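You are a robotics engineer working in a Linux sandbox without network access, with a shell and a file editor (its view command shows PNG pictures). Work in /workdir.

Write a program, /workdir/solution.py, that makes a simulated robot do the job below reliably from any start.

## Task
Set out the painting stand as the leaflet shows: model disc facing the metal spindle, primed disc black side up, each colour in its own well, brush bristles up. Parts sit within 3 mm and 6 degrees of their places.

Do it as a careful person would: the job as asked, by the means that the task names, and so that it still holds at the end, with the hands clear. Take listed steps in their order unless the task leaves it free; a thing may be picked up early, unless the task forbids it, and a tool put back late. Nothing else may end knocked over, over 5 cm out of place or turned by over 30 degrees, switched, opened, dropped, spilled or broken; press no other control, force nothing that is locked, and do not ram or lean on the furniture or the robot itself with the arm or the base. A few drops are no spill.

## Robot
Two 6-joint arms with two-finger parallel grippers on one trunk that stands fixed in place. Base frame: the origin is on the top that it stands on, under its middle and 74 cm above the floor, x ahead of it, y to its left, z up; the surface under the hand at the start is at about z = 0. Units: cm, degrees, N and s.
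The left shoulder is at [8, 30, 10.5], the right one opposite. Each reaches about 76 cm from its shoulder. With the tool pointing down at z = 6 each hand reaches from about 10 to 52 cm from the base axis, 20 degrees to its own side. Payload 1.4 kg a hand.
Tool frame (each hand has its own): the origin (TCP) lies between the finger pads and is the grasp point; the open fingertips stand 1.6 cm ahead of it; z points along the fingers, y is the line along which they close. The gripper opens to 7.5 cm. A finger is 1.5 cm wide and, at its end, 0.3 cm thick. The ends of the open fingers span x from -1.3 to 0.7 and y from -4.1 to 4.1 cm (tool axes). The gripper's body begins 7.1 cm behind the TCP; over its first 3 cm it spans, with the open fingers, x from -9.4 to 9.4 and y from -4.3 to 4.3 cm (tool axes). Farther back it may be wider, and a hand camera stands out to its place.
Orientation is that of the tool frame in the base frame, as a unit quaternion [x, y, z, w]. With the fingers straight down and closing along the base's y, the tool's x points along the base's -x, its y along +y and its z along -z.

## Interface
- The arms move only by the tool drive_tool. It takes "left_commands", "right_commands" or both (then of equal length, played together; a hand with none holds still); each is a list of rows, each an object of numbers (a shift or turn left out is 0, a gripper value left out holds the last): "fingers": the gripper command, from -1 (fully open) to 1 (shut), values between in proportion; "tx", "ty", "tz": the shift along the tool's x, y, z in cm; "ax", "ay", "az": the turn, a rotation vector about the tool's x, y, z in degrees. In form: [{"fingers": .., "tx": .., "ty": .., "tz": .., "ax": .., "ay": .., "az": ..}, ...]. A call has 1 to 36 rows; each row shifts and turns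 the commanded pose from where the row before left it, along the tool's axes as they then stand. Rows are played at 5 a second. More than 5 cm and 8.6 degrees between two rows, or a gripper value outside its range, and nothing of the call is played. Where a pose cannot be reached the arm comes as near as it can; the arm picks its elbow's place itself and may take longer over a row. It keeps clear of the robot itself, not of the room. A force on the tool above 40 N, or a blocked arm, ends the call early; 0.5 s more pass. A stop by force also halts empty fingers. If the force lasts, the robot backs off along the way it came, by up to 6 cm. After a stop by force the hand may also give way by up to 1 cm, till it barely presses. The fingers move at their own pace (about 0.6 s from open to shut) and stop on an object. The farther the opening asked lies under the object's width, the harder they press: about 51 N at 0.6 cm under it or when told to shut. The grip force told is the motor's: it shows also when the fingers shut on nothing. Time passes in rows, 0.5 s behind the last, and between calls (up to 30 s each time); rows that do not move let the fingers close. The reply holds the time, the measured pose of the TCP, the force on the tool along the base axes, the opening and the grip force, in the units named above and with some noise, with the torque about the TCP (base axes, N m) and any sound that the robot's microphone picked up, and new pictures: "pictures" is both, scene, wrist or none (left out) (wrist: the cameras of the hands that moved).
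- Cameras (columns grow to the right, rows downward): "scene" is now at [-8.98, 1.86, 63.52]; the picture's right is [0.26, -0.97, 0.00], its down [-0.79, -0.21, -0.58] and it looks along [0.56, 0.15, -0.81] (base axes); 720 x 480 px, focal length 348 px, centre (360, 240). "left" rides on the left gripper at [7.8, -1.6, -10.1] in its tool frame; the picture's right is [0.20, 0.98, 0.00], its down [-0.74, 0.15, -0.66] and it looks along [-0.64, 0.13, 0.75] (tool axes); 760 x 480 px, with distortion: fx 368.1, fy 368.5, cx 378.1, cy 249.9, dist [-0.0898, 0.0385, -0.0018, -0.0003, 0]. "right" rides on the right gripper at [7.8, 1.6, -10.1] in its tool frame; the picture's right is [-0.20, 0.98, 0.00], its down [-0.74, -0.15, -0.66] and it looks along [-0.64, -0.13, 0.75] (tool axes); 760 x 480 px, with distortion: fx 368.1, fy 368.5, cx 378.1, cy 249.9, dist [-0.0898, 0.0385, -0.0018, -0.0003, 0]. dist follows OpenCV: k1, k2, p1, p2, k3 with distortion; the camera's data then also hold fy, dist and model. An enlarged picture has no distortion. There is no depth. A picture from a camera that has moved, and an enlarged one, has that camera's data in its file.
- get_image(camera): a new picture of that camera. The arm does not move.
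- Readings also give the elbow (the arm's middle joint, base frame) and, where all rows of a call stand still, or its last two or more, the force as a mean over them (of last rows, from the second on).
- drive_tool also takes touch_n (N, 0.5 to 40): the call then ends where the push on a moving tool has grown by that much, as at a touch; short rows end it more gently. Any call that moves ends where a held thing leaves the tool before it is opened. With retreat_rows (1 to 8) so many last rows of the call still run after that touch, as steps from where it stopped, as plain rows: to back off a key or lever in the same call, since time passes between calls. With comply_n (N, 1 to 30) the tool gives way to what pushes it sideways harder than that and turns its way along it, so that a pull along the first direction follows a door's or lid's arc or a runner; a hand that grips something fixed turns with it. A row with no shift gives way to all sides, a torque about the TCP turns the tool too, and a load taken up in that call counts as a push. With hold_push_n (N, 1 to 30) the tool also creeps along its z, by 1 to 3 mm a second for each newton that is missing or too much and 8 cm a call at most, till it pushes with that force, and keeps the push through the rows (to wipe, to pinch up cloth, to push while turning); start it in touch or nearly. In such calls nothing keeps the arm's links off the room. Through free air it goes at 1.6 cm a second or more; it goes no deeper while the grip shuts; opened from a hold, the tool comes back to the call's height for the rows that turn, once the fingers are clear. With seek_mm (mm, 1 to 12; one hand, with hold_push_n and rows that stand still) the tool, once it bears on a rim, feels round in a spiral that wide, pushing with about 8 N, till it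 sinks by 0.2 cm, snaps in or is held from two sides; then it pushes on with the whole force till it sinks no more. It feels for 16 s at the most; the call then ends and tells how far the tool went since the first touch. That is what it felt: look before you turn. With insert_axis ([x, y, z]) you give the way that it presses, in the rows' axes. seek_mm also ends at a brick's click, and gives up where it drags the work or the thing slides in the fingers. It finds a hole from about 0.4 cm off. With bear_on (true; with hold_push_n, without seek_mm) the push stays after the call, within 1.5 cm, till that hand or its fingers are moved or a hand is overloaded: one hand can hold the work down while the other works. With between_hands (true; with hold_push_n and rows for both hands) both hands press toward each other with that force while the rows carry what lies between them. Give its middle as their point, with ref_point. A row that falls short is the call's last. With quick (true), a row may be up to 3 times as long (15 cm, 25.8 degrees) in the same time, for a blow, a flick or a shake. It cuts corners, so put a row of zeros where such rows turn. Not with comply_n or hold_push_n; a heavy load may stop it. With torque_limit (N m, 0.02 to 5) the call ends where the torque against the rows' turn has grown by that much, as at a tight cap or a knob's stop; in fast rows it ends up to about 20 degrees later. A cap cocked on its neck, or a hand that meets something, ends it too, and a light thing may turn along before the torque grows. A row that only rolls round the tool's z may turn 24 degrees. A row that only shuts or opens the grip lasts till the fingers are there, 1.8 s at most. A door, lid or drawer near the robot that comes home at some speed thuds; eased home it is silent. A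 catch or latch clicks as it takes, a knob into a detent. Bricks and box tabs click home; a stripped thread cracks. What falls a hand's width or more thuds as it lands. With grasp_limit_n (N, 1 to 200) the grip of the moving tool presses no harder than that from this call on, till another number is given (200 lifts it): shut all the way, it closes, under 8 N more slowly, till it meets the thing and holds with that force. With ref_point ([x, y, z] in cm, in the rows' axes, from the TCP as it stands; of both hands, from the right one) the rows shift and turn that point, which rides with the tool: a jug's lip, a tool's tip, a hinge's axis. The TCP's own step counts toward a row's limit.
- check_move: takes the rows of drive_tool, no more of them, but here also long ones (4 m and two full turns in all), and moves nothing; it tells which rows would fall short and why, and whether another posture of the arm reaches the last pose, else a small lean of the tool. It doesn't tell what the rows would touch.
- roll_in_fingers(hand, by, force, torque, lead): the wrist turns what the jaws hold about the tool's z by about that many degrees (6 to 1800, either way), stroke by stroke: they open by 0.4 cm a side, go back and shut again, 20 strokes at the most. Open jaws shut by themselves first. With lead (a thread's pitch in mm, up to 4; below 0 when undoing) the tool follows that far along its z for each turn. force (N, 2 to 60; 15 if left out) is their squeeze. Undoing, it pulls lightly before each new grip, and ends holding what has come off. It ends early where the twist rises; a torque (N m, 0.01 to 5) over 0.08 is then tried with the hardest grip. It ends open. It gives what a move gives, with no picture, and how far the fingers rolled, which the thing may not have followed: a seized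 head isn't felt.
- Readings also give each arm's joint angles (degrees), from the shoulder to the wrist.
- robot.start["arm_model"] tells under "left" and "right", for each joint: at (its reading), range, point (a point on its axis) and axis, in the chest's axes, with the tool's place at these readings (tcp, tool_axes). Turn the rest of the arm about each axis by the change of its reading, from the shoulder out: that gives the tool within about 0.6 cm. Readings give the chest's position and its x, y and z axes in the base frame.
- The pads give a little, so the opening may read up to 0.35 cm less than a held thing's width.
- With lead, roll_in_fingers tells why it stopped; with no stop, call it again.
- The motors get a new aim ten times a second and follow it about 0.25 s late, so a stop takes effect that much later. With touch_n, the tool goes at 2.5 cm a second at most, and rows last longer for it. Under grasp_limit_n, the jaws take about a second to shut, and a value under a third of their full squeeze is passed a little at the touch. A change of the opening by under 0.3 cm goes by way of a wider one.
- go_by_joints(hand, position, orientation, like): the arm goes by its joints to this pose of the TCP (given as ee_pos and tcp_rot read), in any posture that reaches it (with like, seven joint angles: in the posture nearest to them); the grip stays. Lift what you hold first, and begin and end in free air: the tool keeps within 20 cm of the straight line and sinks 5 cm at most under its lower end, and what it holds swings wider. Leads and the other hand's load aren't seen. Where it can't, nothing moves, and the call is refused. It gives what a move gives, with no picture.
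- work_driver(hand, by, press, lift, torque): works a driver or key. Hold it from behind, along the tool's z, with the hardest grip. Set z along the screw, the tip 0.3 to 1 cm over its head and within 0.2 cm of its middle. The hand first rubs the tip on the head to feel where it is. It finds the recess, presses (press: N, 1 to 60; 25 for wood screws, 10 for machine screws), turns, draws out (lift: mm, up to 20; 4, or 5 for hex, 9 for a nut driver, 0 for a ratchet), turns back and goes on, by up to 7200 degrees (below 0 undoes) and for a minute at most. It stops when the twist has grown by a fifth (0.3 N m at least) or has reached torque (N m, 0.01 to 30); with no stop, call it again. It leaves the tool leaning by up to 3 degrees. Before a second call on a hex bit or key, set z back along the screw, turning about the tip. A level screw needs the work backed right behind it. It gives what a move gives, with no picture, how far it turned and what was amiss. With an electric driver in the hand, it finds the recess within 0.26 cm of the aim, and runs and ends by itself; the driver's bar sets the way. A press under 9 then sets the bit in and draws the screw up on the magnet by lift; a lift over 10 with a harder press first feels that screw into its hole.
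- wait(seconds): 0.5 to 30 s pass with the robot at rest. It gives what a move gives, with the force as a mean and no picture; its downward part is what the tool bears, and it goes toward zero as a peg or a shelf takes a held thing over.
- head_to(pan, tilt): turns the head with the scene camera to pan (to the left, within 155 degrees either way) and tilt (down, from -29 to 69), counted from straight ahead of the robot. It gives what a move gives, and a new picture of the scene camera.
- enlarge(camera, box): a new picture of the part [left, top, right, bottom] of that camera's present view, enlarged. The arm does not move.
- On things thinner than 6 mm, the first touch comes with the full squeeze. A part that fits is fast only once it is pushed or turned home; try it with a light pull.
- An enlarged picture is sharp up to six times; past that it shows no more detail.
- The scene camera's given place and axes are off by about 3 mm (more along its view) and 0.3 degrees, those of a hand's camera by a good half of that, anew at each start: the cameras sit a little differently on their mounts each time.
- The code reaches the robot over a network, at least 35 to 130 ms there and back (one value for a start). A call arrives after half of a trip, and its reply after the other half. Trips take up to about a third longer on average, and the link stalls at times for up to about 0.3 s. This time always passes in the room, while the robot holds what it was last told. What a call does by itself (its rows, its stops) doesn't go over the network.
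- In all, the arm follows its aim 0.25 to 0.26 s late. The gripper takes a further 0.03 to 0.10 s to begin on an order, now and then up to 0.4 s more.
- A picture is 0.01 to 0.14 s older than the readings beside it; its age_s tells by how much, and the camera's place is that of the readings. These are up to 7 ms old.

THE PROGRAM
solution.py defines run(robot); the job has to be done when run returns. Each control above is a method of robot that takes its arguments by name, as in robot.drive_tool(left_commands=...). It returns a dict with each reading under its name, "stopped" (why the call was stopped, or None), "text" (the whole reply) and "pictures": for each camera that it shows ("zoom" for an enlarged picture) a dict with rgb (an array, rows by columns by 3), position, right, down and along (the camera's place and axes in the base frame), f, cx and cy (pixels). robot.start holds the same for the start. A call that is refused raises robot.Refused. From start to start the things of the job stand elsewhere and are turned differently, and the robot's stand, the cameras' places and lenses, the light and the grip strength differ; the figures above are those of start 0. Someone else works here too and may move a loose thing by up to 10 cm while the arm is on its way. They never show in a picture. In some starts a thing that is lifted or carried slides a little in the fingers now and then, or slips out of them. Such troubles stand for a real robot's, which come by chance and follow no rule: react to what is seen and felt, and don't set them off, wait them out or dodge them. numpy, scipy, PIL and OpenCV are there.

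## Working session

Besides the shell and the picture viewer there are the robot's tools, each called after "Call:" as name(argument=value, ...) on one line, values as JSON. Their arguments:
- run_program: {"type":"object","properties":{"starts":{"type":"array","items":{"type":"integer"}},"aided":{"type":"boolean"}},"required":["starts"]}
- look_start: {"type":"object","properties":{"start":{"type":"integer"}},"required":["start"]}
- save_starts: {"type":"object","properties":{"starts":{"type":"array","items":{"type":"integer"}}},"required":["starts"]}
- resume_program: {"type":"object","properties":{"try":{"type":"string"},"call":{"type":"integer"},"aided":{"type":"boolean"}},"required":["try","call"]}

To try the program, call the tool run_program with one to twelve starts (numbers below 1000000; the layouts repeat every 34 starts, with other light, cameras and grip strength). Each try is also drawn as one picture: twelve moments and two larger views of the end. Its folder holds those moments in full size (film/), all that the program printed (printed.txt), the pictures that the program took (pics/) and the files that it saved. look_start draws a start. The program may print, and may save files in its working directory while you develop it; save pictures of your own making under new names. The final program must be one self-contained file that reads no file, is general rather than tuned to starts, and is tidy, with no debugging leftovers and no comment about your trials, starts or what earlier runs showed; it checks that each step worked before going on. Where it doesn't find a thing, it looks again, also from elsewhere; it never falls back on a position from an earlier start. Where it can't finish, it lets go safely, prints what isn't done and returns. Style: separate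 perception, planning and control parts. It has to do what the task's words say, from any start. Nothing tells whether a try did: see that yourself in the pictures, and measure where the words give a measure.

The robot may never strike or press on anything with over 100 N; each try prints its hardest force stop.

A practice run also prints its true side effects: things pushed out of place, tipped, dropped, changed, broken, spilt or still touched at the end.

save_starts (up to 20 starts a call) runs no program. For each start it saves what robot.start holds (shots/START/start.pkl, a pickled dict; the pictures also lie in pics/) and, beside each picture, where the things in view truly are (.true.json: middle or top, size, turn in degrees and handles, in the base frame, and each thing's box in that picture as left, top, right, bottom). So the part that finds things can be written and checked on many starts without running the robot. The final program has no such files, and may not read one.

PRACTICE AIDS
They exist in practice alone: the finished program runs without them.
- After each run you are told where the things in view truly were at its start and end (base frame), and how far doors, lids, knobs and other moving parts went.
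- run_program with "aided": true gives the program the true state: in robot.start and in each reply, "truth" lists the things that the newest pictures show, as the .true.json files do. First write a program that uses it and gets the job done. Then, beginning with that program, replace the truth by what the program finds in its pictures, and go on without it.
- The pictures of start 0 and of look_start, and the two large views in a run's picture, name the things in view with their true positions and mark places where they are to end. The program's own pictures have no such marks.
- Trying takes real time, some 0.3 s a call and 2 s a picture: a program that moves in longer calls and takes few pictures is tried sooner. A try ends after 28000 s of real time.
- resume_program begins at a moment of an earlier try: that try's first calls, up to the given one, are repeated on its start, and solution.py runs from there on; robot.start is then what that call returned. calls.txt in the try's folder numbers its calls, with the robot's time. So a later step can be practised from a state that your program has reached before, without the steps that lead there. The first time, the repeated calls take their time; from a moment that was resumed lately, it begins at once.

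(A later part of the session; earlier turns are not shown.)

```bash
cd /workdir && cat src/d_fitting.py src/e_survey.py
```

```text
# ======================================================================================
# Perception: fitting a shape to a picture
# ======================================================================================

# Quality is the share of the visible edges that the picture bears out; shown is the visible share.
Sighting = namedtuple('Sighting', 'pose cov camera camera_cov quality shown')
EDGE_DIRECTIONS = 8


def camera_pose(picture):
    left, _, right = np.linalg.svd(np.c_[picture['right'], picture['down'], picture['along']])
    pose = shift(*picture['position'])
    pose[:3, :3] = left @ right
    return pose


def sample(image, pixels):
    grid = np.atleast_2d(pixels[..., 0]).astype(np.float32), np.atleast_2d(pixels[..., 1]).astype(np.float32)
    values = cv2.remap(image, *grid, cv2.INTER_LINEAR, borderMode=cv2.BORDER_REPLICATE)
    return values.reshape(pixels.shape[:-1] + image.shape[2:])


class View:
    """A picture, the pose of its camera with that pose's covariance, and the arms in its way."""

    def __init__(self, picture, pose, cov, cover):
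        self.rgb, self.pose, self.cov, self.cover = picture['rgb'], pose, cov, list(cover)
        self.size = np.array(self.rgb.shape[1::-1])
        self.focal = np.array([picture['f'], picture.get('fy', picture['f'])])
        self.centre = np.array([picture['cx'], picture['cy']]) - 0.5
        self.distortion = picture.get('dist')
        self.edge_levels, self.colours, self.hsv = {}, None, None

    def from_pose(self, pose, cov):
        """The same picture with another estimate of its camera."""
        view = copy(self)
        view.pose, view.cov, view.cover = pose, cov, [body.at(pose @ inv(self.pose)) for body in self.cover]
        return view

    def pixels(self, points):
        """Pixels of points that are given in the camera's axes."""
        flat = points[..., :2] / np.maximum(points[..., 2:], 0.5)
        if self.distortion is not None:
            k1, k2, p1, p2 = self.distortion[:4]
            square = (flat ** 2).sum(-1, keepdims=True)
            flat = flat * (1 + square * (k1 + square * k2) + 2 * flat @ [[p2], [p1]]) + square * [p2, p1]
        return flat * self.focal + self.centre

    def project(self, points):
        return self.pixels(carry(inv(self.pose), points))

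    def on_level(self, pixels, z):
        """Where the sight lines through pixels of an undistorted picture reach a height."""
        flat = (pixels - self.centre) / self.focal
        rays = flat @ self.pose[:3, :2].T + self.pose[:3, 2]
        return self.pose[:3, 3] + rays * (z - self.pose[2, 3]) / np.minimum(rays[..., 2:], -0.01)

    def sees(self, points, solids=()):
        local = carry(inv(self.pose), points)
        pixels = self.pixels(local)
        shows = (local[:, 2] > 2) & (pixels > 3).all(1) & (pixels < self.size - 4).all(1)
        for bodies, margin in ((self.cover, 0.15), (solids, -0.06)):
            for body in bodies:
                shows[shows] = ~body.hides(self.pose[:3, 3], points[shows], margin)
        return shows

    def visible_edges(self, shape, relative, solids):
        """The edges that show of a shape with this pose in the camera's axes, and their share."""
        points, ways = shape.edges(inv(relative)[:3, 3])
        shows = self.sees(carry(self.pose @ relative, points), solids)
        return points[shows], ways[shows], shows.mean()

    def outline(self, relative, points, ways):
        """Pixels of edge points, and the edges' directions in the picture."""
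        pixels = self.pixels(carry(relative, points))
        return pixels, unit(self.pixels(carry(relative, points + 0.01 * ways)) - pixels)

    def balance_on(self, points):
        """Takes the colour that shows at these points of the table as a light grey."""
        grey = np.median(sample(self.rgb, self.project(points)) if len(points) else self.rgb.reshape(-1, 3), 0)
        self.colours = cv2.GaussianBlur((self.rgb * 0.7 / grey).astype(np.float32), (0, 0), 0.8)
        self.hsv = cv2.cvtColor(self.colours, cv2.COLOR_RGB2HSV)

    @cached_property
    def lab(self):
        lab = cv2.cvtColor(self.rgb.astype(np.float32) / 255, cv2.COLOR_RGB2Lab)
        return cv2.GaussianBlur(lab, (0, 0), 0.8) * np.float32([1, 1.3, 1.3])

    @cached_property
    def faintest_edge(self):
        return max(0.7, 1.6 * np.median(norm(self.lab[::4, 1::4] - self.lab[::4, ::4])))

    @cached_property
    def edge_maps(self):
        """For each direction, how surely an edge runs that way through each pixel."""
        dx, dy = (cv2.Sobel(self.lab, -1, *order, scale=1 / 8) for order in ((1, 0), (0, 1)))
        xx, xy, yy = (np.einsum('ijk,ijk->ij', a, b) for a, b in ((dx, dx), (dx, dy), (dy, dy)))
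        angles = np.arange(EDGE_DIRECTIONS, dtype=np.float32)[:, None, None] * np.pi / EDGE_DIRECTIONS
        c, s = np.cos(angles), np.sin(angles)
        across = np.sqrt(np.abs(xx * s * s - 2 * c * s * xy + yy * c * c))
        strength = across - 1.5 * np.roll(across, EDGE_DIRECTIONS // 2, 0)
        return np.clip(strength / self.faintest_edge / 2 - 0.4, 0, 1)

    def edge_score(self, pixels, ways, level):
        """How well outlines agree with the picture's edges, within about 2 ** level pixels."""
        cell = 2 ** level
        if level not in self.edge_levels:
            maps = np.dstack([cv2.resize(one, tuple(self.size // cell), interpolation=cv2.INTER_AREA)
                              for one in self.edge_maps])
            maps = np.minimum(cv2.GaussianBlur(maps, (0, 0), 1.0) * cell * 1.3, 1)
            self.edge_levels[level] = np.pad(maps - 0.6 * maps.mean(2, keepdims=True), ((1, 1), (1, 1), (0, 0)))
        maps = self.edge_levels[level]
        cells = np.clip((pixels + 0.5) * (self.size // cell) / self.size + 1, 0, self.size // cell + 1).astype(int)
        turns = np.rint(np.arctan2(ways[..., 1], ways[..., 0]) / np.pi * EDGE_DIRECTIONS).astype(int)
        return maps[cells[..., 1], cells[..., 0], turns % EDGE_DIRECTIONS].mean(-1)

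    def nearest_edges(self, pixels, ways, reach):
        """How far across each outline point the picture has an edge, and whether it has one."""
        steps = np.arange(-reach - 1, reach + 1.01, 0.5)
        across = pixels[:, None] + steps[:, None] * (ways[:, None, ::-1] * [1, -1])
        profiles = np.mean([sample(self.lab, across + k * ways[:, None]) for k in (-2, -1, 0, 1, 2)], 0)
        slopes = norm(profiles[:, 2:] - profiles[:, :-2]) / self.faintest_edge
        before, here, after = slopes[:, :-2], slopes[:, 1:-1], slopes[:, 2:]
        peaks = (here > before) & (here >= after) & (here > 1)
        best = np.arange(len(pixels)), (peaks * np.minimum(here, 5) * np.exp(-(steps[2:-2] / reach) ** 2)).argmax(1)
        bend = np.minimum(before[best] - 2 * here[best] + after[best], -1e-6)
        return steps[2:-2][best[1]] + np.clip((before[best] - after[best]) / bend, -1, 1) / 4, peaks[best]


def search(view, shape, seeds, cov, solids):
    """Samples ever closer round the seeds. Gives the best few, each with its pose in the camera's axes."""
    rng = np.random.default_rng(0)
    trials = [(0.0, seed, inv(view.pose) @ seed) for seed in seeds] * int(np.ceil(3 / len(seeds)))
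    for scale in 0.55 ** np.arange(8):
        results, scatter = [], 0
        for _, seed, relative in trials:
            points, ways, shown = view.visible_edges(shape, relative, solids)
            if len(points) < 12:
                continue
            thinned = slice(None, None, len(points) // 120 + 1)
            steps = scale * rng.multivariate_normal(np.zeros(6), cov + spread_at(view.cov, relative), 300)
            steps[0] = 0
            poses = relative @ twist(steps)
            pixels, ways = view.outline(poses, points[thinned], ways[thinned])
            scatter = scatter or np.median(norm(pixels - pixels[0]))
            scores = view.edge_score(pixels, ways, int(np.clip(np.log2(scatter / 2.5), 0, 4)))
            results.append((scores.max() * min(1, 2 * shown), seed, poses[scores.argmax()]))
        trials = sorted(results, key=lambda result: -result[0])[:max(3, len(results) * 6 // 10)]
        if scatter < 3:
            break
    return [trial[1:] for trial in trials[:4]]


def refine(view, shape, seed, cov, relative, solids):
    """Draws the outline onto the picture's edges by moving both the thing and the camera."""
    prior = block_diag(cov, view.cov) + 1e-10 * np.eye(12)
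    state, nudges = np.zeros(12), np.vstack([np.zeros(12), 1e-5 * np.eye(12)])
    for reach in (6, 4, 3, 3):
        points, ways, shown = view.visible_edges(shape, relative, solids)
        if len(points) < 12:
            return Sighting(seed, cov, view.pose, view.cov, 0.0, shown)
        pixels, ways = view.outline(relative, points, ways)
        offsets, found = view.nearest_edges(pixels, ways, reach)
        error = np.hypot(0.35, 0.02 * view.focal[0] / carry(relative, points)[:, 2])
        misses = offsets
        for _ in range(4):
            states = state + nudges
            poses = inv(view.pose @ twist(states[:, 6:])) @ seed @ twist(states[:, :6])
            moved = ((view.pixels(carry(poses, points)) - pixels) * ways[:, ::-1] * [1, -1]).sum(-1)
            slopes = (moved[1:] - moved[0]) / 1e-5
            weights = found / (error ** 2 + (misses * 2 / reach) ** 2) * min(1, 25 / len(points))
            posterior = np.linalg.inv((slopes * weights) @ slopes.T + np.linalg.inv(prior))
            step = posterior @ (slopes @ (weights * (offsets - moved[0])) - np.linalg.solve(prior, state))
            state, misses = state + step, offsets - moved[0] - step @ slopes
        pose, camera = seed @ twist(state[:6]), view.pose @ twist(state[6:])
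        relative = inv(camera) @ pose
    strain = max(0.0, state @ np.linalg.solve(prior, state) - 12) / 100
    quality = np.mean(found / (1 + (misses / error / 2) ** 4)) - strain
    return Sighting(pose, posterior[:6, :6], camera, posterior[6:, 6:], quality, shown)


def locate(view, shape, seeds, cov, solids=()):
    """The best fit of a shape that lies near one of the seed poses."""
    sightings = [refine(view, shape, seed, cov, relative, solids)
                 for seed, relative in search(view, shape, seeds, cov, solids)]
    return max(sightings, key=lambda sighting: sighting.quality * min(1, 2 * sighting.shown),
               default=Sighting(seeds[0], cov, view.pose, view.cov, 0.0, 0.0))
# ======================================================================================
# Perception: finding the things from the head
# ======================================================================================

# Hue, its tolerance, and the ranges of saturation and brightness, the table counting as grey 0.7.
TINTS = {'stand': (22, 14, (0.25, 0.7), (0.1, 0.58)), 'board': (35, 12, (0.23, 0.58), (0.55, 2)),
         'blue': (206, 18, (0.45, 1), (0.2, 2)), 'green': (142, 25, (0.33, 1), (0.15, 2)),
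         'violet': (270, 25, (0.33, 1), (0.15, 2)), 'red': (354, 14, (0.48, 1), (0.3, 2)),
         'yellow': (47, 12, (0.58, 1), (0.45, 2)), 'holder': (34, 12, (0.23, 0.6), (0.3, 2))}
TINTS.update(leaflet=TINTS['stand'], brush=TINTS['blue'])
STRAY = 42  # What lies farther than this to the side of the large things belongs to another job.
CELL = 0.8
TABLE_GRID = np.stack(np.meshgrid(np.arange(-12, 73, CELL), np.arange(-82, 75, CELL), [0.0], indexing='ij'), -1)[:, :, 0]
ON_TABLE = spread((1.5, 1.5, 0.03), (0.05, 0.05, 6))
JAR_ATTITUDES = np.concatenate([turn(Z, np.arange(count) * 2 * np.pi / count) @ turn(X, tilt * DEG)
                                for tilt, count in ((0, 2), (18, 5), (90, 10))])
END_OVER_END = turn(X, np.pi)


def tinted(hsv, name):
    hue, tolerance, saturation, brightness = TINTS[name]
    h, s, v = np.moveaxis(hsv, -1, 0)
    return ((np.abs((h - hue + 180) % 360 - 180) < tolerance)
            & (s >= saturation[0]) & (s <= saturation[1]) & (v > brightness[0]) & (v < brightness[1]))


def white_spots(hsv):
    """How far the cells of a map stand out as pale spots, rather than as strips or areas."""
    pale = hsv[..., 2] * (1 - hsv[..., 1])
    strips = [cv2.line(np.zeros((13, 13), np.uint8), (6 - x, 6 - y), (6 + x, 6 + y), 1)
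              for x, y in np.rint(ring(6, 0, 1.55)[0][:12, :2]).astype(int).tolist()]
    around = np.max([cv2.morphologyEx(pale, cv2.MORPH_OPEN, strip) for strip in strips], 0)
    return (hsv[..., 1] < 0.2) * np.clip((pale - np.maximum(around, 0.55)) / 0.15, 0, 1)


def believable(sighting, name):
    return sighting.quality > (0.68 if name in PARTS else 0.55) and sighting.shown > 0.3


class Surveyor:
    """Keeps the world up to date with the head's camera, whose view of the stand defines the world's axes."""

    def __init__(self, robot, world, arms):
        self.robot, self.world, self.arms = robot, world, arms
        self.correction, self.cov = SAME, spread((0.2, 0.2, 0.4), 0.25)
        self.overview, self.last_seen = None, {}

    def view(self, picture):
        cover = [arm.body() for arm in self.arms]
        return View(picture, camera_pose(picture) @ self.correction, self.cov, cover)

    def take_overview(self):
        view = self.overview = self.view(self.robot.get_image(camera='scene')['pictures']['scene'])
        bare = TABLE_GRID[(np.abs(TABLE_GRID[..., X] - 6) < 7) & (np.abs(TABLE_GRID[..., Y]) < 19)]
        view.balance_on(bare[view.sees(bare, ROBOT_FIXED)])

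    def close_up(self, name, pose):
        """An enlarged view of a thing that is about there."""
        view = self.overview
        pixels = view.project(carry(pose, SHAPES[name].edges((inv(pose) @ view.pose)[:3, 3])[0]))
        half = np.array([3, 2]) * int(np.clip(np.max((np.ptp(pixels, axis=0) + 24) / (6, 4)), 20, view.size[1] // 4))
        middle = np.clip((pixels.min(0) + pixels.max(0)) / 2, half, view.size - half).astype(int)
        reply = self.robot.enlarge(camera='scene', box=np.r_[middle - half, middle + half].tolist())
        return self.view(reply['pictures']['zoom'])

    def survey(self, names=tuple(SHAPES)):
        """Finds what is new or has moved. Gives the names of the things that are nowhere to be seen."""
        self.take_overview()
        held = [arm.part for arm in self.arms]
        stale = [name for name in names if name not in held and not self.looks_unmoved(name)]
        before = {name: self.world.poses.pop(name, None) for name in stale}
        # A second round finds what the things found in the first one partly hide.
        for name in stale + stale:
            if name not in self.world.poses:
                self.find(name, before[name])
        return [name for name in stale if name not in self.world.poses]

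    def looks_unmoved(self, name):
        if name not in self.world.poses or self.world.poses[name] is not self.last_seen[name][0]:
            return False
        (pose, then), now = self.last_seen[name], self.overview
        points, ways, shown = now.visible_edges(SHAPES[name], inv(now.pose) @ pose, self.world.solids([name]) + then.cover)
        if shown < 0.2:
            return True
        colours = []
        for view in (then, now):
            pixels, slants = view.outline(inv(view.pose) @ pose, points, ways)
            colours.append(sample(view.colours, pixels + slants[:, ::-1] * [[[1.5, -1.5]], [[-1.5, 1.5]]]))
        return np.mean(norm(colours[0] - colours[1]) > 0.12) < 0.12

    def find(self, name, before):
        shape, solids = SHAPES[name], self.world.solids([name])
        for seeds, cov in self.guesses(name, before):
            view = self.close_up(name, seeds[0])
            sighting = locate(view, shape, seeds, cov, solids)
            if shape is JAR:
                sighting = self.lid_end(view, sighting, solids)
            if believable(sighting, name) and self.has_its_colours(name, view, sighting.pose, solids):
                if name == 'stand' and not self.last_seen:
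                    self.correction, self.cov = inv(view.pose) @ sighting.camera, spread(0.02, 0.02)
                    self.overview.pose, self.overview.cov = sighting.camera, self.cov
                self.world.poses[name], self.last_seen[name] = sighting.pose, (sighting.pose, self.overview)
                return

    def guesses(self, name, before):
        """Sets of poses near which the thing may be, each with their covariance."""
        poses, shape = self.world.poses, SHAPES[name]
        if name not in PARTS:
            yield from self.rough_guesses(name)
            return
        if before is not None:
            yield [before], spread(0.3, 3)
        if shape is JAR:
            for pixel, spot in self.peaks(name, 3.6, 1.3, 8):
                floor = self.world.floor_at(spot)
                middle = self.overview.on_level(pixel, floor + 2.8) - 0.55 * UP
                yield shift(*middle) @ JAR_ATTITUDES, spread(0.5, (9, 9, 0))
        if shape is DISC and 'holder' in poses:
            for y in HOLDER_SLOTS:
                foot = poses['holder'] @ shift(0, y, 1)
                if (inv(foot) @ self.overview.pose)[Y, 3] > 0:
                    foot = foot @ turn(Z, np.pi)
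                upright = shift(z=DISC_RADIUS) @ turn(X, 90 * DEG)
                yield [foot @ upright], spread_at(spread(0.15, (3, 0, 1)), upright)
        if shape is BRUSH and 'board' in poses:
            yield [poses['board'] @ shift(*BLOCK, 1.1 + BRUSH_HALF)], spread_at(spread(0.1, 4), shift(z=BRUSH_HALF))

    def rough_guesses(self, name):
        """Where the overview shows one of the large things."""
        if name == 'leaflet':
            spots = self.peaks(name, TOP_VIEW_PANEL[Z, 3], 3, 5)
            attitudes = turn(Z, np.arange(-126, -50, 12) * DEG) @ shift(*-TOP_VIEW_PANEL[:2, 3])
        else:
            spots = self.peaks(name, 0.5, 0.7 * SHAPES[name].solids[0].half[X], 3)
            attitudes = turn(Z, np.arange(0, 360, 12) * DEG)
        sightings = [locate(self.overview, SHAPES[name], shift(*spot[:2]) @ attitudes, ON_TABLE * 2,
                            self.world.solids([name])) for _, spot in spots]
        quarters = turn(Z, np.arange(1 if name == 'leaflet' else 4) * np.pi / 2)
        for sighting in sorted(sightings, key=lambda found: -found.quality * min(1, 2 * found.shown))[:2]:
            yield sighting.pose @ quarters, spread((0.5, 0.5, 0.05), (0.1, 0.1, 2))

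    def peaks(self, name, z, radius, count):
        """The free places where the overview shows most of a thing's colour: pixels, and points at height z."""
        view, grid = self.overview, TABLE_GRID + z * UP
        hsv = sample(view.hsv, view.project(grid))
        mask = white_spots(hsv) if name == 'white' else tinted(hsv, name) * 1.0
        points, beneath = grid[mask > 0], FLOORS if name in PARTS else ()
        unexplained = view.sees(view.on_level(view.project(points), 0.1), self.world.solids([name, *beneath]))
        mask[mask > 0] *= view.sees(points, self.world.solids([name])) * np.maximum(unexplained, 0.3 * (name in PARTS))
        score = cv2.GaussianBlur(mask, (0, 0), radius / CELL, borderType=cv2.BORDER_CONSTANT)
        score *= np.clip(1.8 - norm(grid - (25, 0, 0)) / 70, 0.3, 1)
        if name in PARTS and 'board' in self.world.poses:
            sides = [self.world.poses[floor][Y, 3] for floor in FLOORS if floor in self.world.poses]
            score *= (grid[..., Y] > min(sides) - STRAY) & (grid[..., Y] < max(sides) + STRAY)
        spots = []
        while len(spots) < count and score.max() > 0.06:
            spot = grid[np.unravel_index(score.argmax(), score.shape)]
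            spots.append((view.project(spot[None])[0], spot))
            score[norm(grid - spot) < 3 * radius] = 0
        return spots

    @staticmethod
    def lid_end(view, sighting, solids):
        """A jar's outline is nearly the same both ways round: this takes the way that fits better."""
        both = [locate(view, JAR, [sighting.pose @ way], spread(0.2, (3, 3, 0)), solids) for way in (SAME, END_OVER_END)]
        return max(both, key=lambda found: found.quality + 0.08 * found.pose[Z, Z])

    def has_its_colours(self, name, view, pose, solids):
        shape = SHAPES[name]
        eye = (inv(pose) @ view.pose)[:3, 3]
        if shape is JAR:
            lid = carry(pose, ring(1.2, 1.8, 0.3)[0])
            hsv = sample(self.overview.hsv, self.overview.project(lid))[view.sees(lid, solids)]
            return np.sum(hsv[:, 1] < 0.2 if name == 'white' else tinted(hsv, name)) > 0.4 * len(hsv)
        if shape is DISC and unit(eye)[Z] > 0.1:
            face = carry(pose, np.vstack([ring(radius, 0, 0.3)[0] for radius in (2, 3, 4, 5)]))
            lab = sample(view.lab, view.project(face))[view.sees(face, solids)]
            return len(lab) > 20 and (np.mean(norm(lab - np.median(lab, 0)) > 20) > 0.12) == (name == MODEL_DISC)
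        return True
```

```bash
cd /workdir && cat src/f_planning.py; wc runs/008_start23/log.txt runs/008_start0/log.txt
```

```text
# ======================================================================================
# Planning
# ======================================================================================
# A hold is the tool's pose in a part's axes. A stop is a hand with a hold on the part at a pose;
# where the other hand takes the part over there, it names that hand's hold as its partner.

Stop = namedtuple('Stop', 'cost hand pose hold partner', defaults=[None] * 4)
NO_WAY = Stop(np.inf)
OTHER_HAND = {'left': 'right', 'right': 'left'}
SPINS = turn(Z, np.arange(24) * 15 * DEG)
JOINT_LEVERS = np.array([40, 40, 35, 22, 18, 10])
TRAVEL_MARGIN = 1.3
SET_DOWN_COST, HAND_OVER_COST, ASKEW_COST = 3.0, 5.0, 30.0


def axial_holds(tilts, heights, short=0.0):
    return [(shift(z=height) @ turn(Y, np.pi - tilt * DEG) @ shift(z=-short), min(abs(tilt), 60) ** 2 / 1600)
            for tilt in tilts for height in heights]


def rim_holds(radius):
    return [(shift(radius) @ turn(Z, slant * DEG) @ turn(Y, -np.pi / 2) @ turn(Z, side * np.pi / 2), slant ** 2 / 2000)
            for slant in range(-45, 46, 15) for side in (1, -1)]


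def spun(*free_steps):
    """Ways to sit that differ by a spin, of which only some match the leaflet."""
    return [(spin, ASKEW_COST * (step not in free_steps)) for step, spin in enumerate(SPINS)]


# Holds and ways to sit, each with a cost; the width between the fingers and their opening round
# it; how deep the part sits in its place, how high it is lifted, and how far the open hand backs off.
Handling = namedtuple('Handling', 'holds sittings width opening depth lift back_off')
ANY_SPIN = spun(*range(len(SPINS)))
JAR_HANDLING = Handling(
    axial_holds(range(-30, 51, 10), [1.25]) + axial_holds((-105, -90, -75, -60, 55, 65, 75, 90, 105), (-1.1, 0.9), 0.4),
    ANY_SPIN, 2 * JAR_RADIUS, 5.7, STAND_TOP - WELL_FLOOR, 5.5, 5.5)
HANDLING = {
    MODEL_DISC: Handling(rim_holds(4.3), spun(0), 0.12, 3.2, 1.9, 3.0, 3.8),
    PRIMED_DISC: Handling(
        rim_holds(4.85),
        ANY_SPIN + [(shift(z=0.2) @ way @ turn(X, 4 * DEG) @ spin, 1.0) for way in SPINS[::3] for spin in SPINS],
        0.12, 3.2, PIN_TOP - PLATE_TOP, 3.0, 3.6),
    'brush': Handling([(hold, 0.0) for hold, _ in axial_holds([*range(-120, -29, 15), *range(30, 121, 15)], (-3, 0, 2.5))],
                      spun(0, 12), 0.85, 3.6, 2.2, 3.4, 4.5),
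    **dict.fromkeys(WELLS, JAR_HANDLING)}


def cheapest(stops):
    return min(stops, key=lambda stop: stop.cost, default=NO_WAY)


def strain(joints):
    """A cost for postures near the joints' limits; beyond them it is infinite."""
    room = joint_room(joints)
    return np.where(room.min(-1) > 0, np.exp(-np.abs(room) / (12 * DEG)).sum(-1), np.inf)


def random_postures(count):
    return np.random.default_rng(0).uniform(JOINT_LOW, JOINT_HIGH, (count, 6))


class Space:
    """What one arm, with its fingers so far open and with a load, has to keep clear of."""

    def __init__(self, arm, room, obstacles, opening, load=None):
        self.model, self.room, self.obstacles = arm.calibration, room, obstacles
        self.hand = Balls.join([hand_body(arm.hand, opening)] + ([load] if load else []))

    def body(self, joints):
        frames = self.model.links(joints)
        return Balls.join([arm_body(frames), self.hand.at(frames[3])])

    def gaps(self, joints):
        """For a stack of postures: each sphere's distance from the nearest thing, and the least it needs."""
        body = self.body(joints)
        shoulder, upper, hand = 3, len(UPPER_BODY.radii) + 5, len(self.hand.radii)
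        centres, radii = body.centres[:, shoulder:], body.radii[shoulder:]
        gaps = np.min([-self.room.distance(centres)] + [thing.distance(centres) for thing in self.obstacles], 0)
        own = Balls(body.centres[:, :upper], body.radii[:upper]).distance(centres[:, -hand:])
        gaps[:, -hand:] = np.minimum(gaps[:, -hand:], own)
        return gaps - radii - 100 * ~steerable(joints)[:, None], 0.15 + 0.25 * np.minimum(radii, 2)

    def slack(self, joints):
        gaps, needs = self.gaps(joints)
        return (gaps - needs).min(-1)

    def tightness(self, joints):
        """A cost for coming close to things; too close, it is infinite."""
        gaps, needs = self.gaps(joints)
        ratio = (gaps / needs).min(-1)
        return np.where(ratio > 1, 3 / np.maximum(ratio, 1), np.inf)

    def path(self, start, goal, margin=TRAVEL_MARGIN):
        """Postures that lead to the goal, from a lazily checked roadmap, or None. The margin tapers at the ends."""
        ends, rng = np.array([start, goal]), np.random.default_rng(0)
        at_ends = np.minimum(self.slack(ends), margin / 2) - 0.15

        def clear(joints):
            from_ends = norm((joints[:, None] - ends) * JOINT_LEVERS)
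            return self.slack(joints) > np.minimum(margin, (at_ends + 0.15 * from_ends).min(1))

        for count in (0, 120, 400):
            share = np.clip(rng.uniform(-0.2, 1.2, (count, 1)), 0, 1)
            nodes = start + share * (goal - start) + rng.normal(size=(count, 6)) * rng.uniform(2, 18, (count, 1)) / JOINT_LEVERS
            nodes = np.vstack([ends, np.clip(nodes, JOINT_LOW, JOINT_HIGH)])
            nodes = nodes[clear(nodes)]
            lengths, checked = norm((nodes[:, None] - nodes) * JOINT_LEVERS) + 2, set()
            for _ in range(4 * count + 2):
                onward = dijkstra(lengths, indices=1, return_predecessors=True)[1]
                route = [0]
                while route[-1] > 1 or len(route) == 1:
                    route.append(onward[route[-1]])
                if route[-1] < 0:
                    break
                a, b = next((leg for leg in zip(route, route[1:]) if leg not in checked), (None, None))
                if a is None:
                    return nodes[route]
                checked.add((a, b))
                if not clear(np.linspace(nodes[a], nodes[b], int(lengths[a, b] / 1.2) + 2)).all():
                    lengths[a, b] = lengths[b, a] = 0
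        return None


def lookouts(space, stand, margin):
    """Postures from which the hand's camera has a good view of the stand."""
    joints = random_postures(150000)
    joints = joints[joint_room(joints).min(1) > 4 * DEG]
    cameras = space.model.links(joints)[3] @ space.model.mount
    sight = (inv(cameras) @ stand)[:, :3, 3]
    good = (unit(sight) @ unit(np.array([0, -0.3, 1])) > 0.92) & (cameras[:, Z, 3] > 0.55 * norm(sight))
    joints, far = joints[good], norm(sight[good])
    free = space.slack(joints) > margin
    return joints[free][np.argsort(far[free])[:80]]


def most_telling(calibration, postures):
    slopes = calibration.camera_slopes(postures)[1]
    return np.linalg.slogdet(slopes @ calibration.cov @ np.swapaxes(slopes, 1, 2) + 2 * calibration.PLAY)[1].argmax()


class Router:
    """Finds how one part gets to its place: directly, by way of the table, or from hand to hand."""

    def __init__(self, world, arms, name):
        self.world, self.name, self.shape, self.handling = world, name, SHAPES[name], HANDLING[name]
        self.spaces = {hand: Space(arm, world.room, world.solids([name]), self.handling.opening)
                       for hand, arm in arms.items()}
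        self.holds = [(hold, cost) for hold, cost in self.handling.holds
                      if all(palm_body(hand).at(hold).gap(self.shape.balls) > 0.3 for hand in SIDES)]
        self.known_finishes = {}

    def costs(self, hand, poses, holds):
        """What it costs to take or to put the part, for stacks of its poses or of holds."""
        space, tools, back = self.spaces[hand], poses @ holds, self.handling.back_off
        stages = [tools, tools @ shift(z=-back / 2), tools @ shift(z=-back), shift(z=self.handling.lift) @ tools]
        postures = space.model.joints_for(np.array(stages))
        costs, tightness = strain(postures).max(0), np.zeros(len(tools))
        for joints in postures:
            left = np.isfinite(costs + tightness)
            if left.any():
                tightness[left] = np.maximum(tightness[left], space.tightness(joints[left]))
        return costs + tightness

    def takes(self, pose, any_spin):
        """The ways to take the part, the cheapest first; where its spin doesn't matter, one for each hold."""
        holds = np.array([SPINS @ hold for hold, _ in self.holds])
        stops = []
        for hand in SIDES:
            table = self.costs(hand, pose, holds.reshape(-1, 4, 4)).reshape(len(holds), -1)
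            for row, costs, (_, extra) in zip(holds, table, self.holds):
                stops += [Stop(costs[i] + extra, hand, pose, row[i])
                          for i in np.argsort(costs)[:1 if any_spin else None] if np.isfinite(costs[i])]
        return sorted(stops, key=lambda stop: stop.cost)

    def put(self, hand, hold, options):
        if not options:
            return NO_WAY
        poses, extras = (np.array(column) for column in zip(*options))
        costs = self.costs(hand, poses, hold) + extras
        return Stop(costs.min(), hand, poses[costs.argmin()], hold)

    def finish(self, hand, hold):
        key = hand, *np.round(hold[Z] if self.spins_freely else hold.ravel(), 3)
        if key not in self.known_finishes or self.shape is DISC:
            goal = self.world.goal(self.name)
            self.known_finishes[key] = self.put(hand, hold, [(goal @ way, cost) for way, cost in self.handling.sittings])
        return self.known_finishes[key]

    @cached_property
    def spins_freely(self):
        return all(cost < ASKEW_COST for _, cost in self.handling.sittings)

    @cached_property
    def resting_places(self):
        """Free places where a jar can be stood, each with the cost of going on from there."""
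        spots = TABLE_GRID[::3, ::3].reshape(-1, 3)
        spots = spots[(np.abs(spots[:, X] - 28) < 20) & (self.world.room.distance(spots + 30 * UP) < -20)]
        spots[:, Z] = [self.world.floor_at(spot) for spot in spots]
        room = np.min([solid.distance(spots + 4.5 * UP) for solid in self.world.solids([self.name])], 0)
        order = np.argsort(norm(spots - (24, 0, 0)) - 4 * np.minimum(room, 7))
        places = []
        for spot in spots[order][room[order] > 4.4]:
            level = all(self.world.floor_at(point) == spot[Z] <= BOARD_TOP for point in spot + ring(3, 0, 2)[0])
            if len(places) < 14 and level and all(norm(spot - pose[:3, 3]) > 6 for pose, _ in places):
                onward = [stop.cost + self.finish(stop.hand, stop.hold).cost for stop in self.takes(shift(*spot + JAR_HALF * UP), True)]
                places.append((shift(*spot + JAR_HALF * UP), SET_DOWN_COST + min(onward, default=np.inf)))
        return [(pose @ spin, cost) for pose, cost in places if np.isfinite(cost) for spin in SPINS]

    def one_handed(self, hand, hold, limit=np.inf):
        direct = self.finish(hand, hold)
        if self.shape is not JAR or min(direct.cost, limit) < SET_DOWN_COST + 4:
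            return direct
        return cheapest([direct, self.put(hand, hold, self.resting_places)])

    @cached_property
    def meetings(self):
        """For each hand: postures between the arms, and the holds with which it could go on."""
        joints, result = random_postures(60000), {}
        for hand, space in self.spaces.items():
            tools = space.model.links(joints)[3]
            near = np.flatnonzero((np.abs(tools[:, :3, 3] - (30, 0, 24)) < (18, 16, 10)).all(1))
            near = near[space.slack(joints[near]) > 2]
            onward = []
            for hold, extra in self.holds:
                costs = [self.one_handed(hand, spin @ hold).cost for spin in SPINS[:1 if self.spins_freely else None]]
                onward += [(spin @ hold, extra + cost) for spin, cost in zip(SPINS, np.resize(costs, len(SPINS)))]
            result[hand] = joints[near], tools[near], *(np.array(column) for column in zip(*onward))
        return result

    def hand_over(self, hand, hold):
        giver, taker = self.spaces[hand], self.spaces[OTHER_HAND[hand]]
        (joints, tools), (holds, onward) = self.meetings[hand][:2], self.meetings[OTHER_HAND[hand]][2:]
        holds, onward = holds[np.isfinite(onward)], onward[np.isfinite(onward)]
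        gaps = np.min([taker.hand.at(holds @ shift(z=-a)).gap(giver.hand.at(hold @ shift(z=-b)))
                       for a, b in ((0, 0), (3, 0), (0, 3))], 0)
        onward = np.where(gaps > 0.45, onward + 2 / np.maximum(gaps, 0.45), np.inf)
        best = np.argsort(onward)[:min(60, np.isfinite(onward).sum())]
        poses, backed = tools @ inv(hold), shift(z=-self.handling.back_off)
        giving, taking = giver.model.joints_for(tools @ backed), taker.model.joints_for(poses[:, None] @ holds[best])
        costs = (np.maximum(strain(joints), strain(giving)) + 0.04 * poses[:, Z, 3])[:, None] + strain(taking) + onward[best]
        for i, j in zip(*np.unravel_index(np.argsort(costs, None)[:min(400, np.isfinite(costs).sum())], costs.shape)):
            mine = np.array([joints[i], joints[i], giving[i]])
            theirs = np.array([taker.model.joints_for(poses[i] @ holds[best[j]] @ backed), taking[i, j], taking[i, j]])
            part = self.shape.balls.at(poses[i])
            if (np.isfinite(strain(theirs)).all() and min(giver.slack(mine).min(), taker.slack(theirs).min()) > 1.5
                    and min(part.gap(solid) for solid in giver.obstacles) > 3
                    and arm_body(giver.model.links(mine)).gap(taker.body(theirs)).min() > 2.5
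                    and arm_body(taker.model.links(theirs)).gap(giver.body(mine)).min() > 2.5):
                return Stop(HAND_OVER_COST + costs[i, j], hand, poses[i], hold, holds[best[j]])
        return NO_WAY

    def next_stop(self, hand, hold, limit=np.inf):
        """Where a hand that holds the part takes it. Ways that cannot beat the limit are not looked for."""
        alone = self.one_handed(hand, hold, limit)
        if min(alone.cost, limit) < HAND_OVER_COST + 5:
            return alone
        return cheapest([alone, self.hand_over(hand, hold)])

    def first_stop(self, avoid=()):
        """How the part is best picked up. Tool poses like those to avoid cost more."""
        stops = self.takes(self.world.poses[self.name], self.spins_freely and not avoid)
        stops = [stop._replace(cost=stop.cost + sum(2 * np.all(np.less(apart(tool, stop.pose @ stop.hold), (2, 0.4)))
                                                    for tool in avoid)) for stop in stops]
        best = cheapest(stop._replace(cost=stop.cost + self.finish(stop.hand, stop.hold).cost) for stop in stops)
        for rank, stop in enumerate(sorted(stops, key=lambda stop: stop.cost)[:60]):
            if rank < 8 or best.cost > ASKEW_COST:
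                onward = self.next_stop(stop.hand, stop.hold, best.cost - stop.cost)
                best = cheapest([best, stop._replace(cost=stop.cost + onward.cost)])
        return best
   631   8950  45680 runs/008_start23/log.txt
  2497  35573 172957 runs/008_start0/log.txt
  3128  44523 218637 total
```

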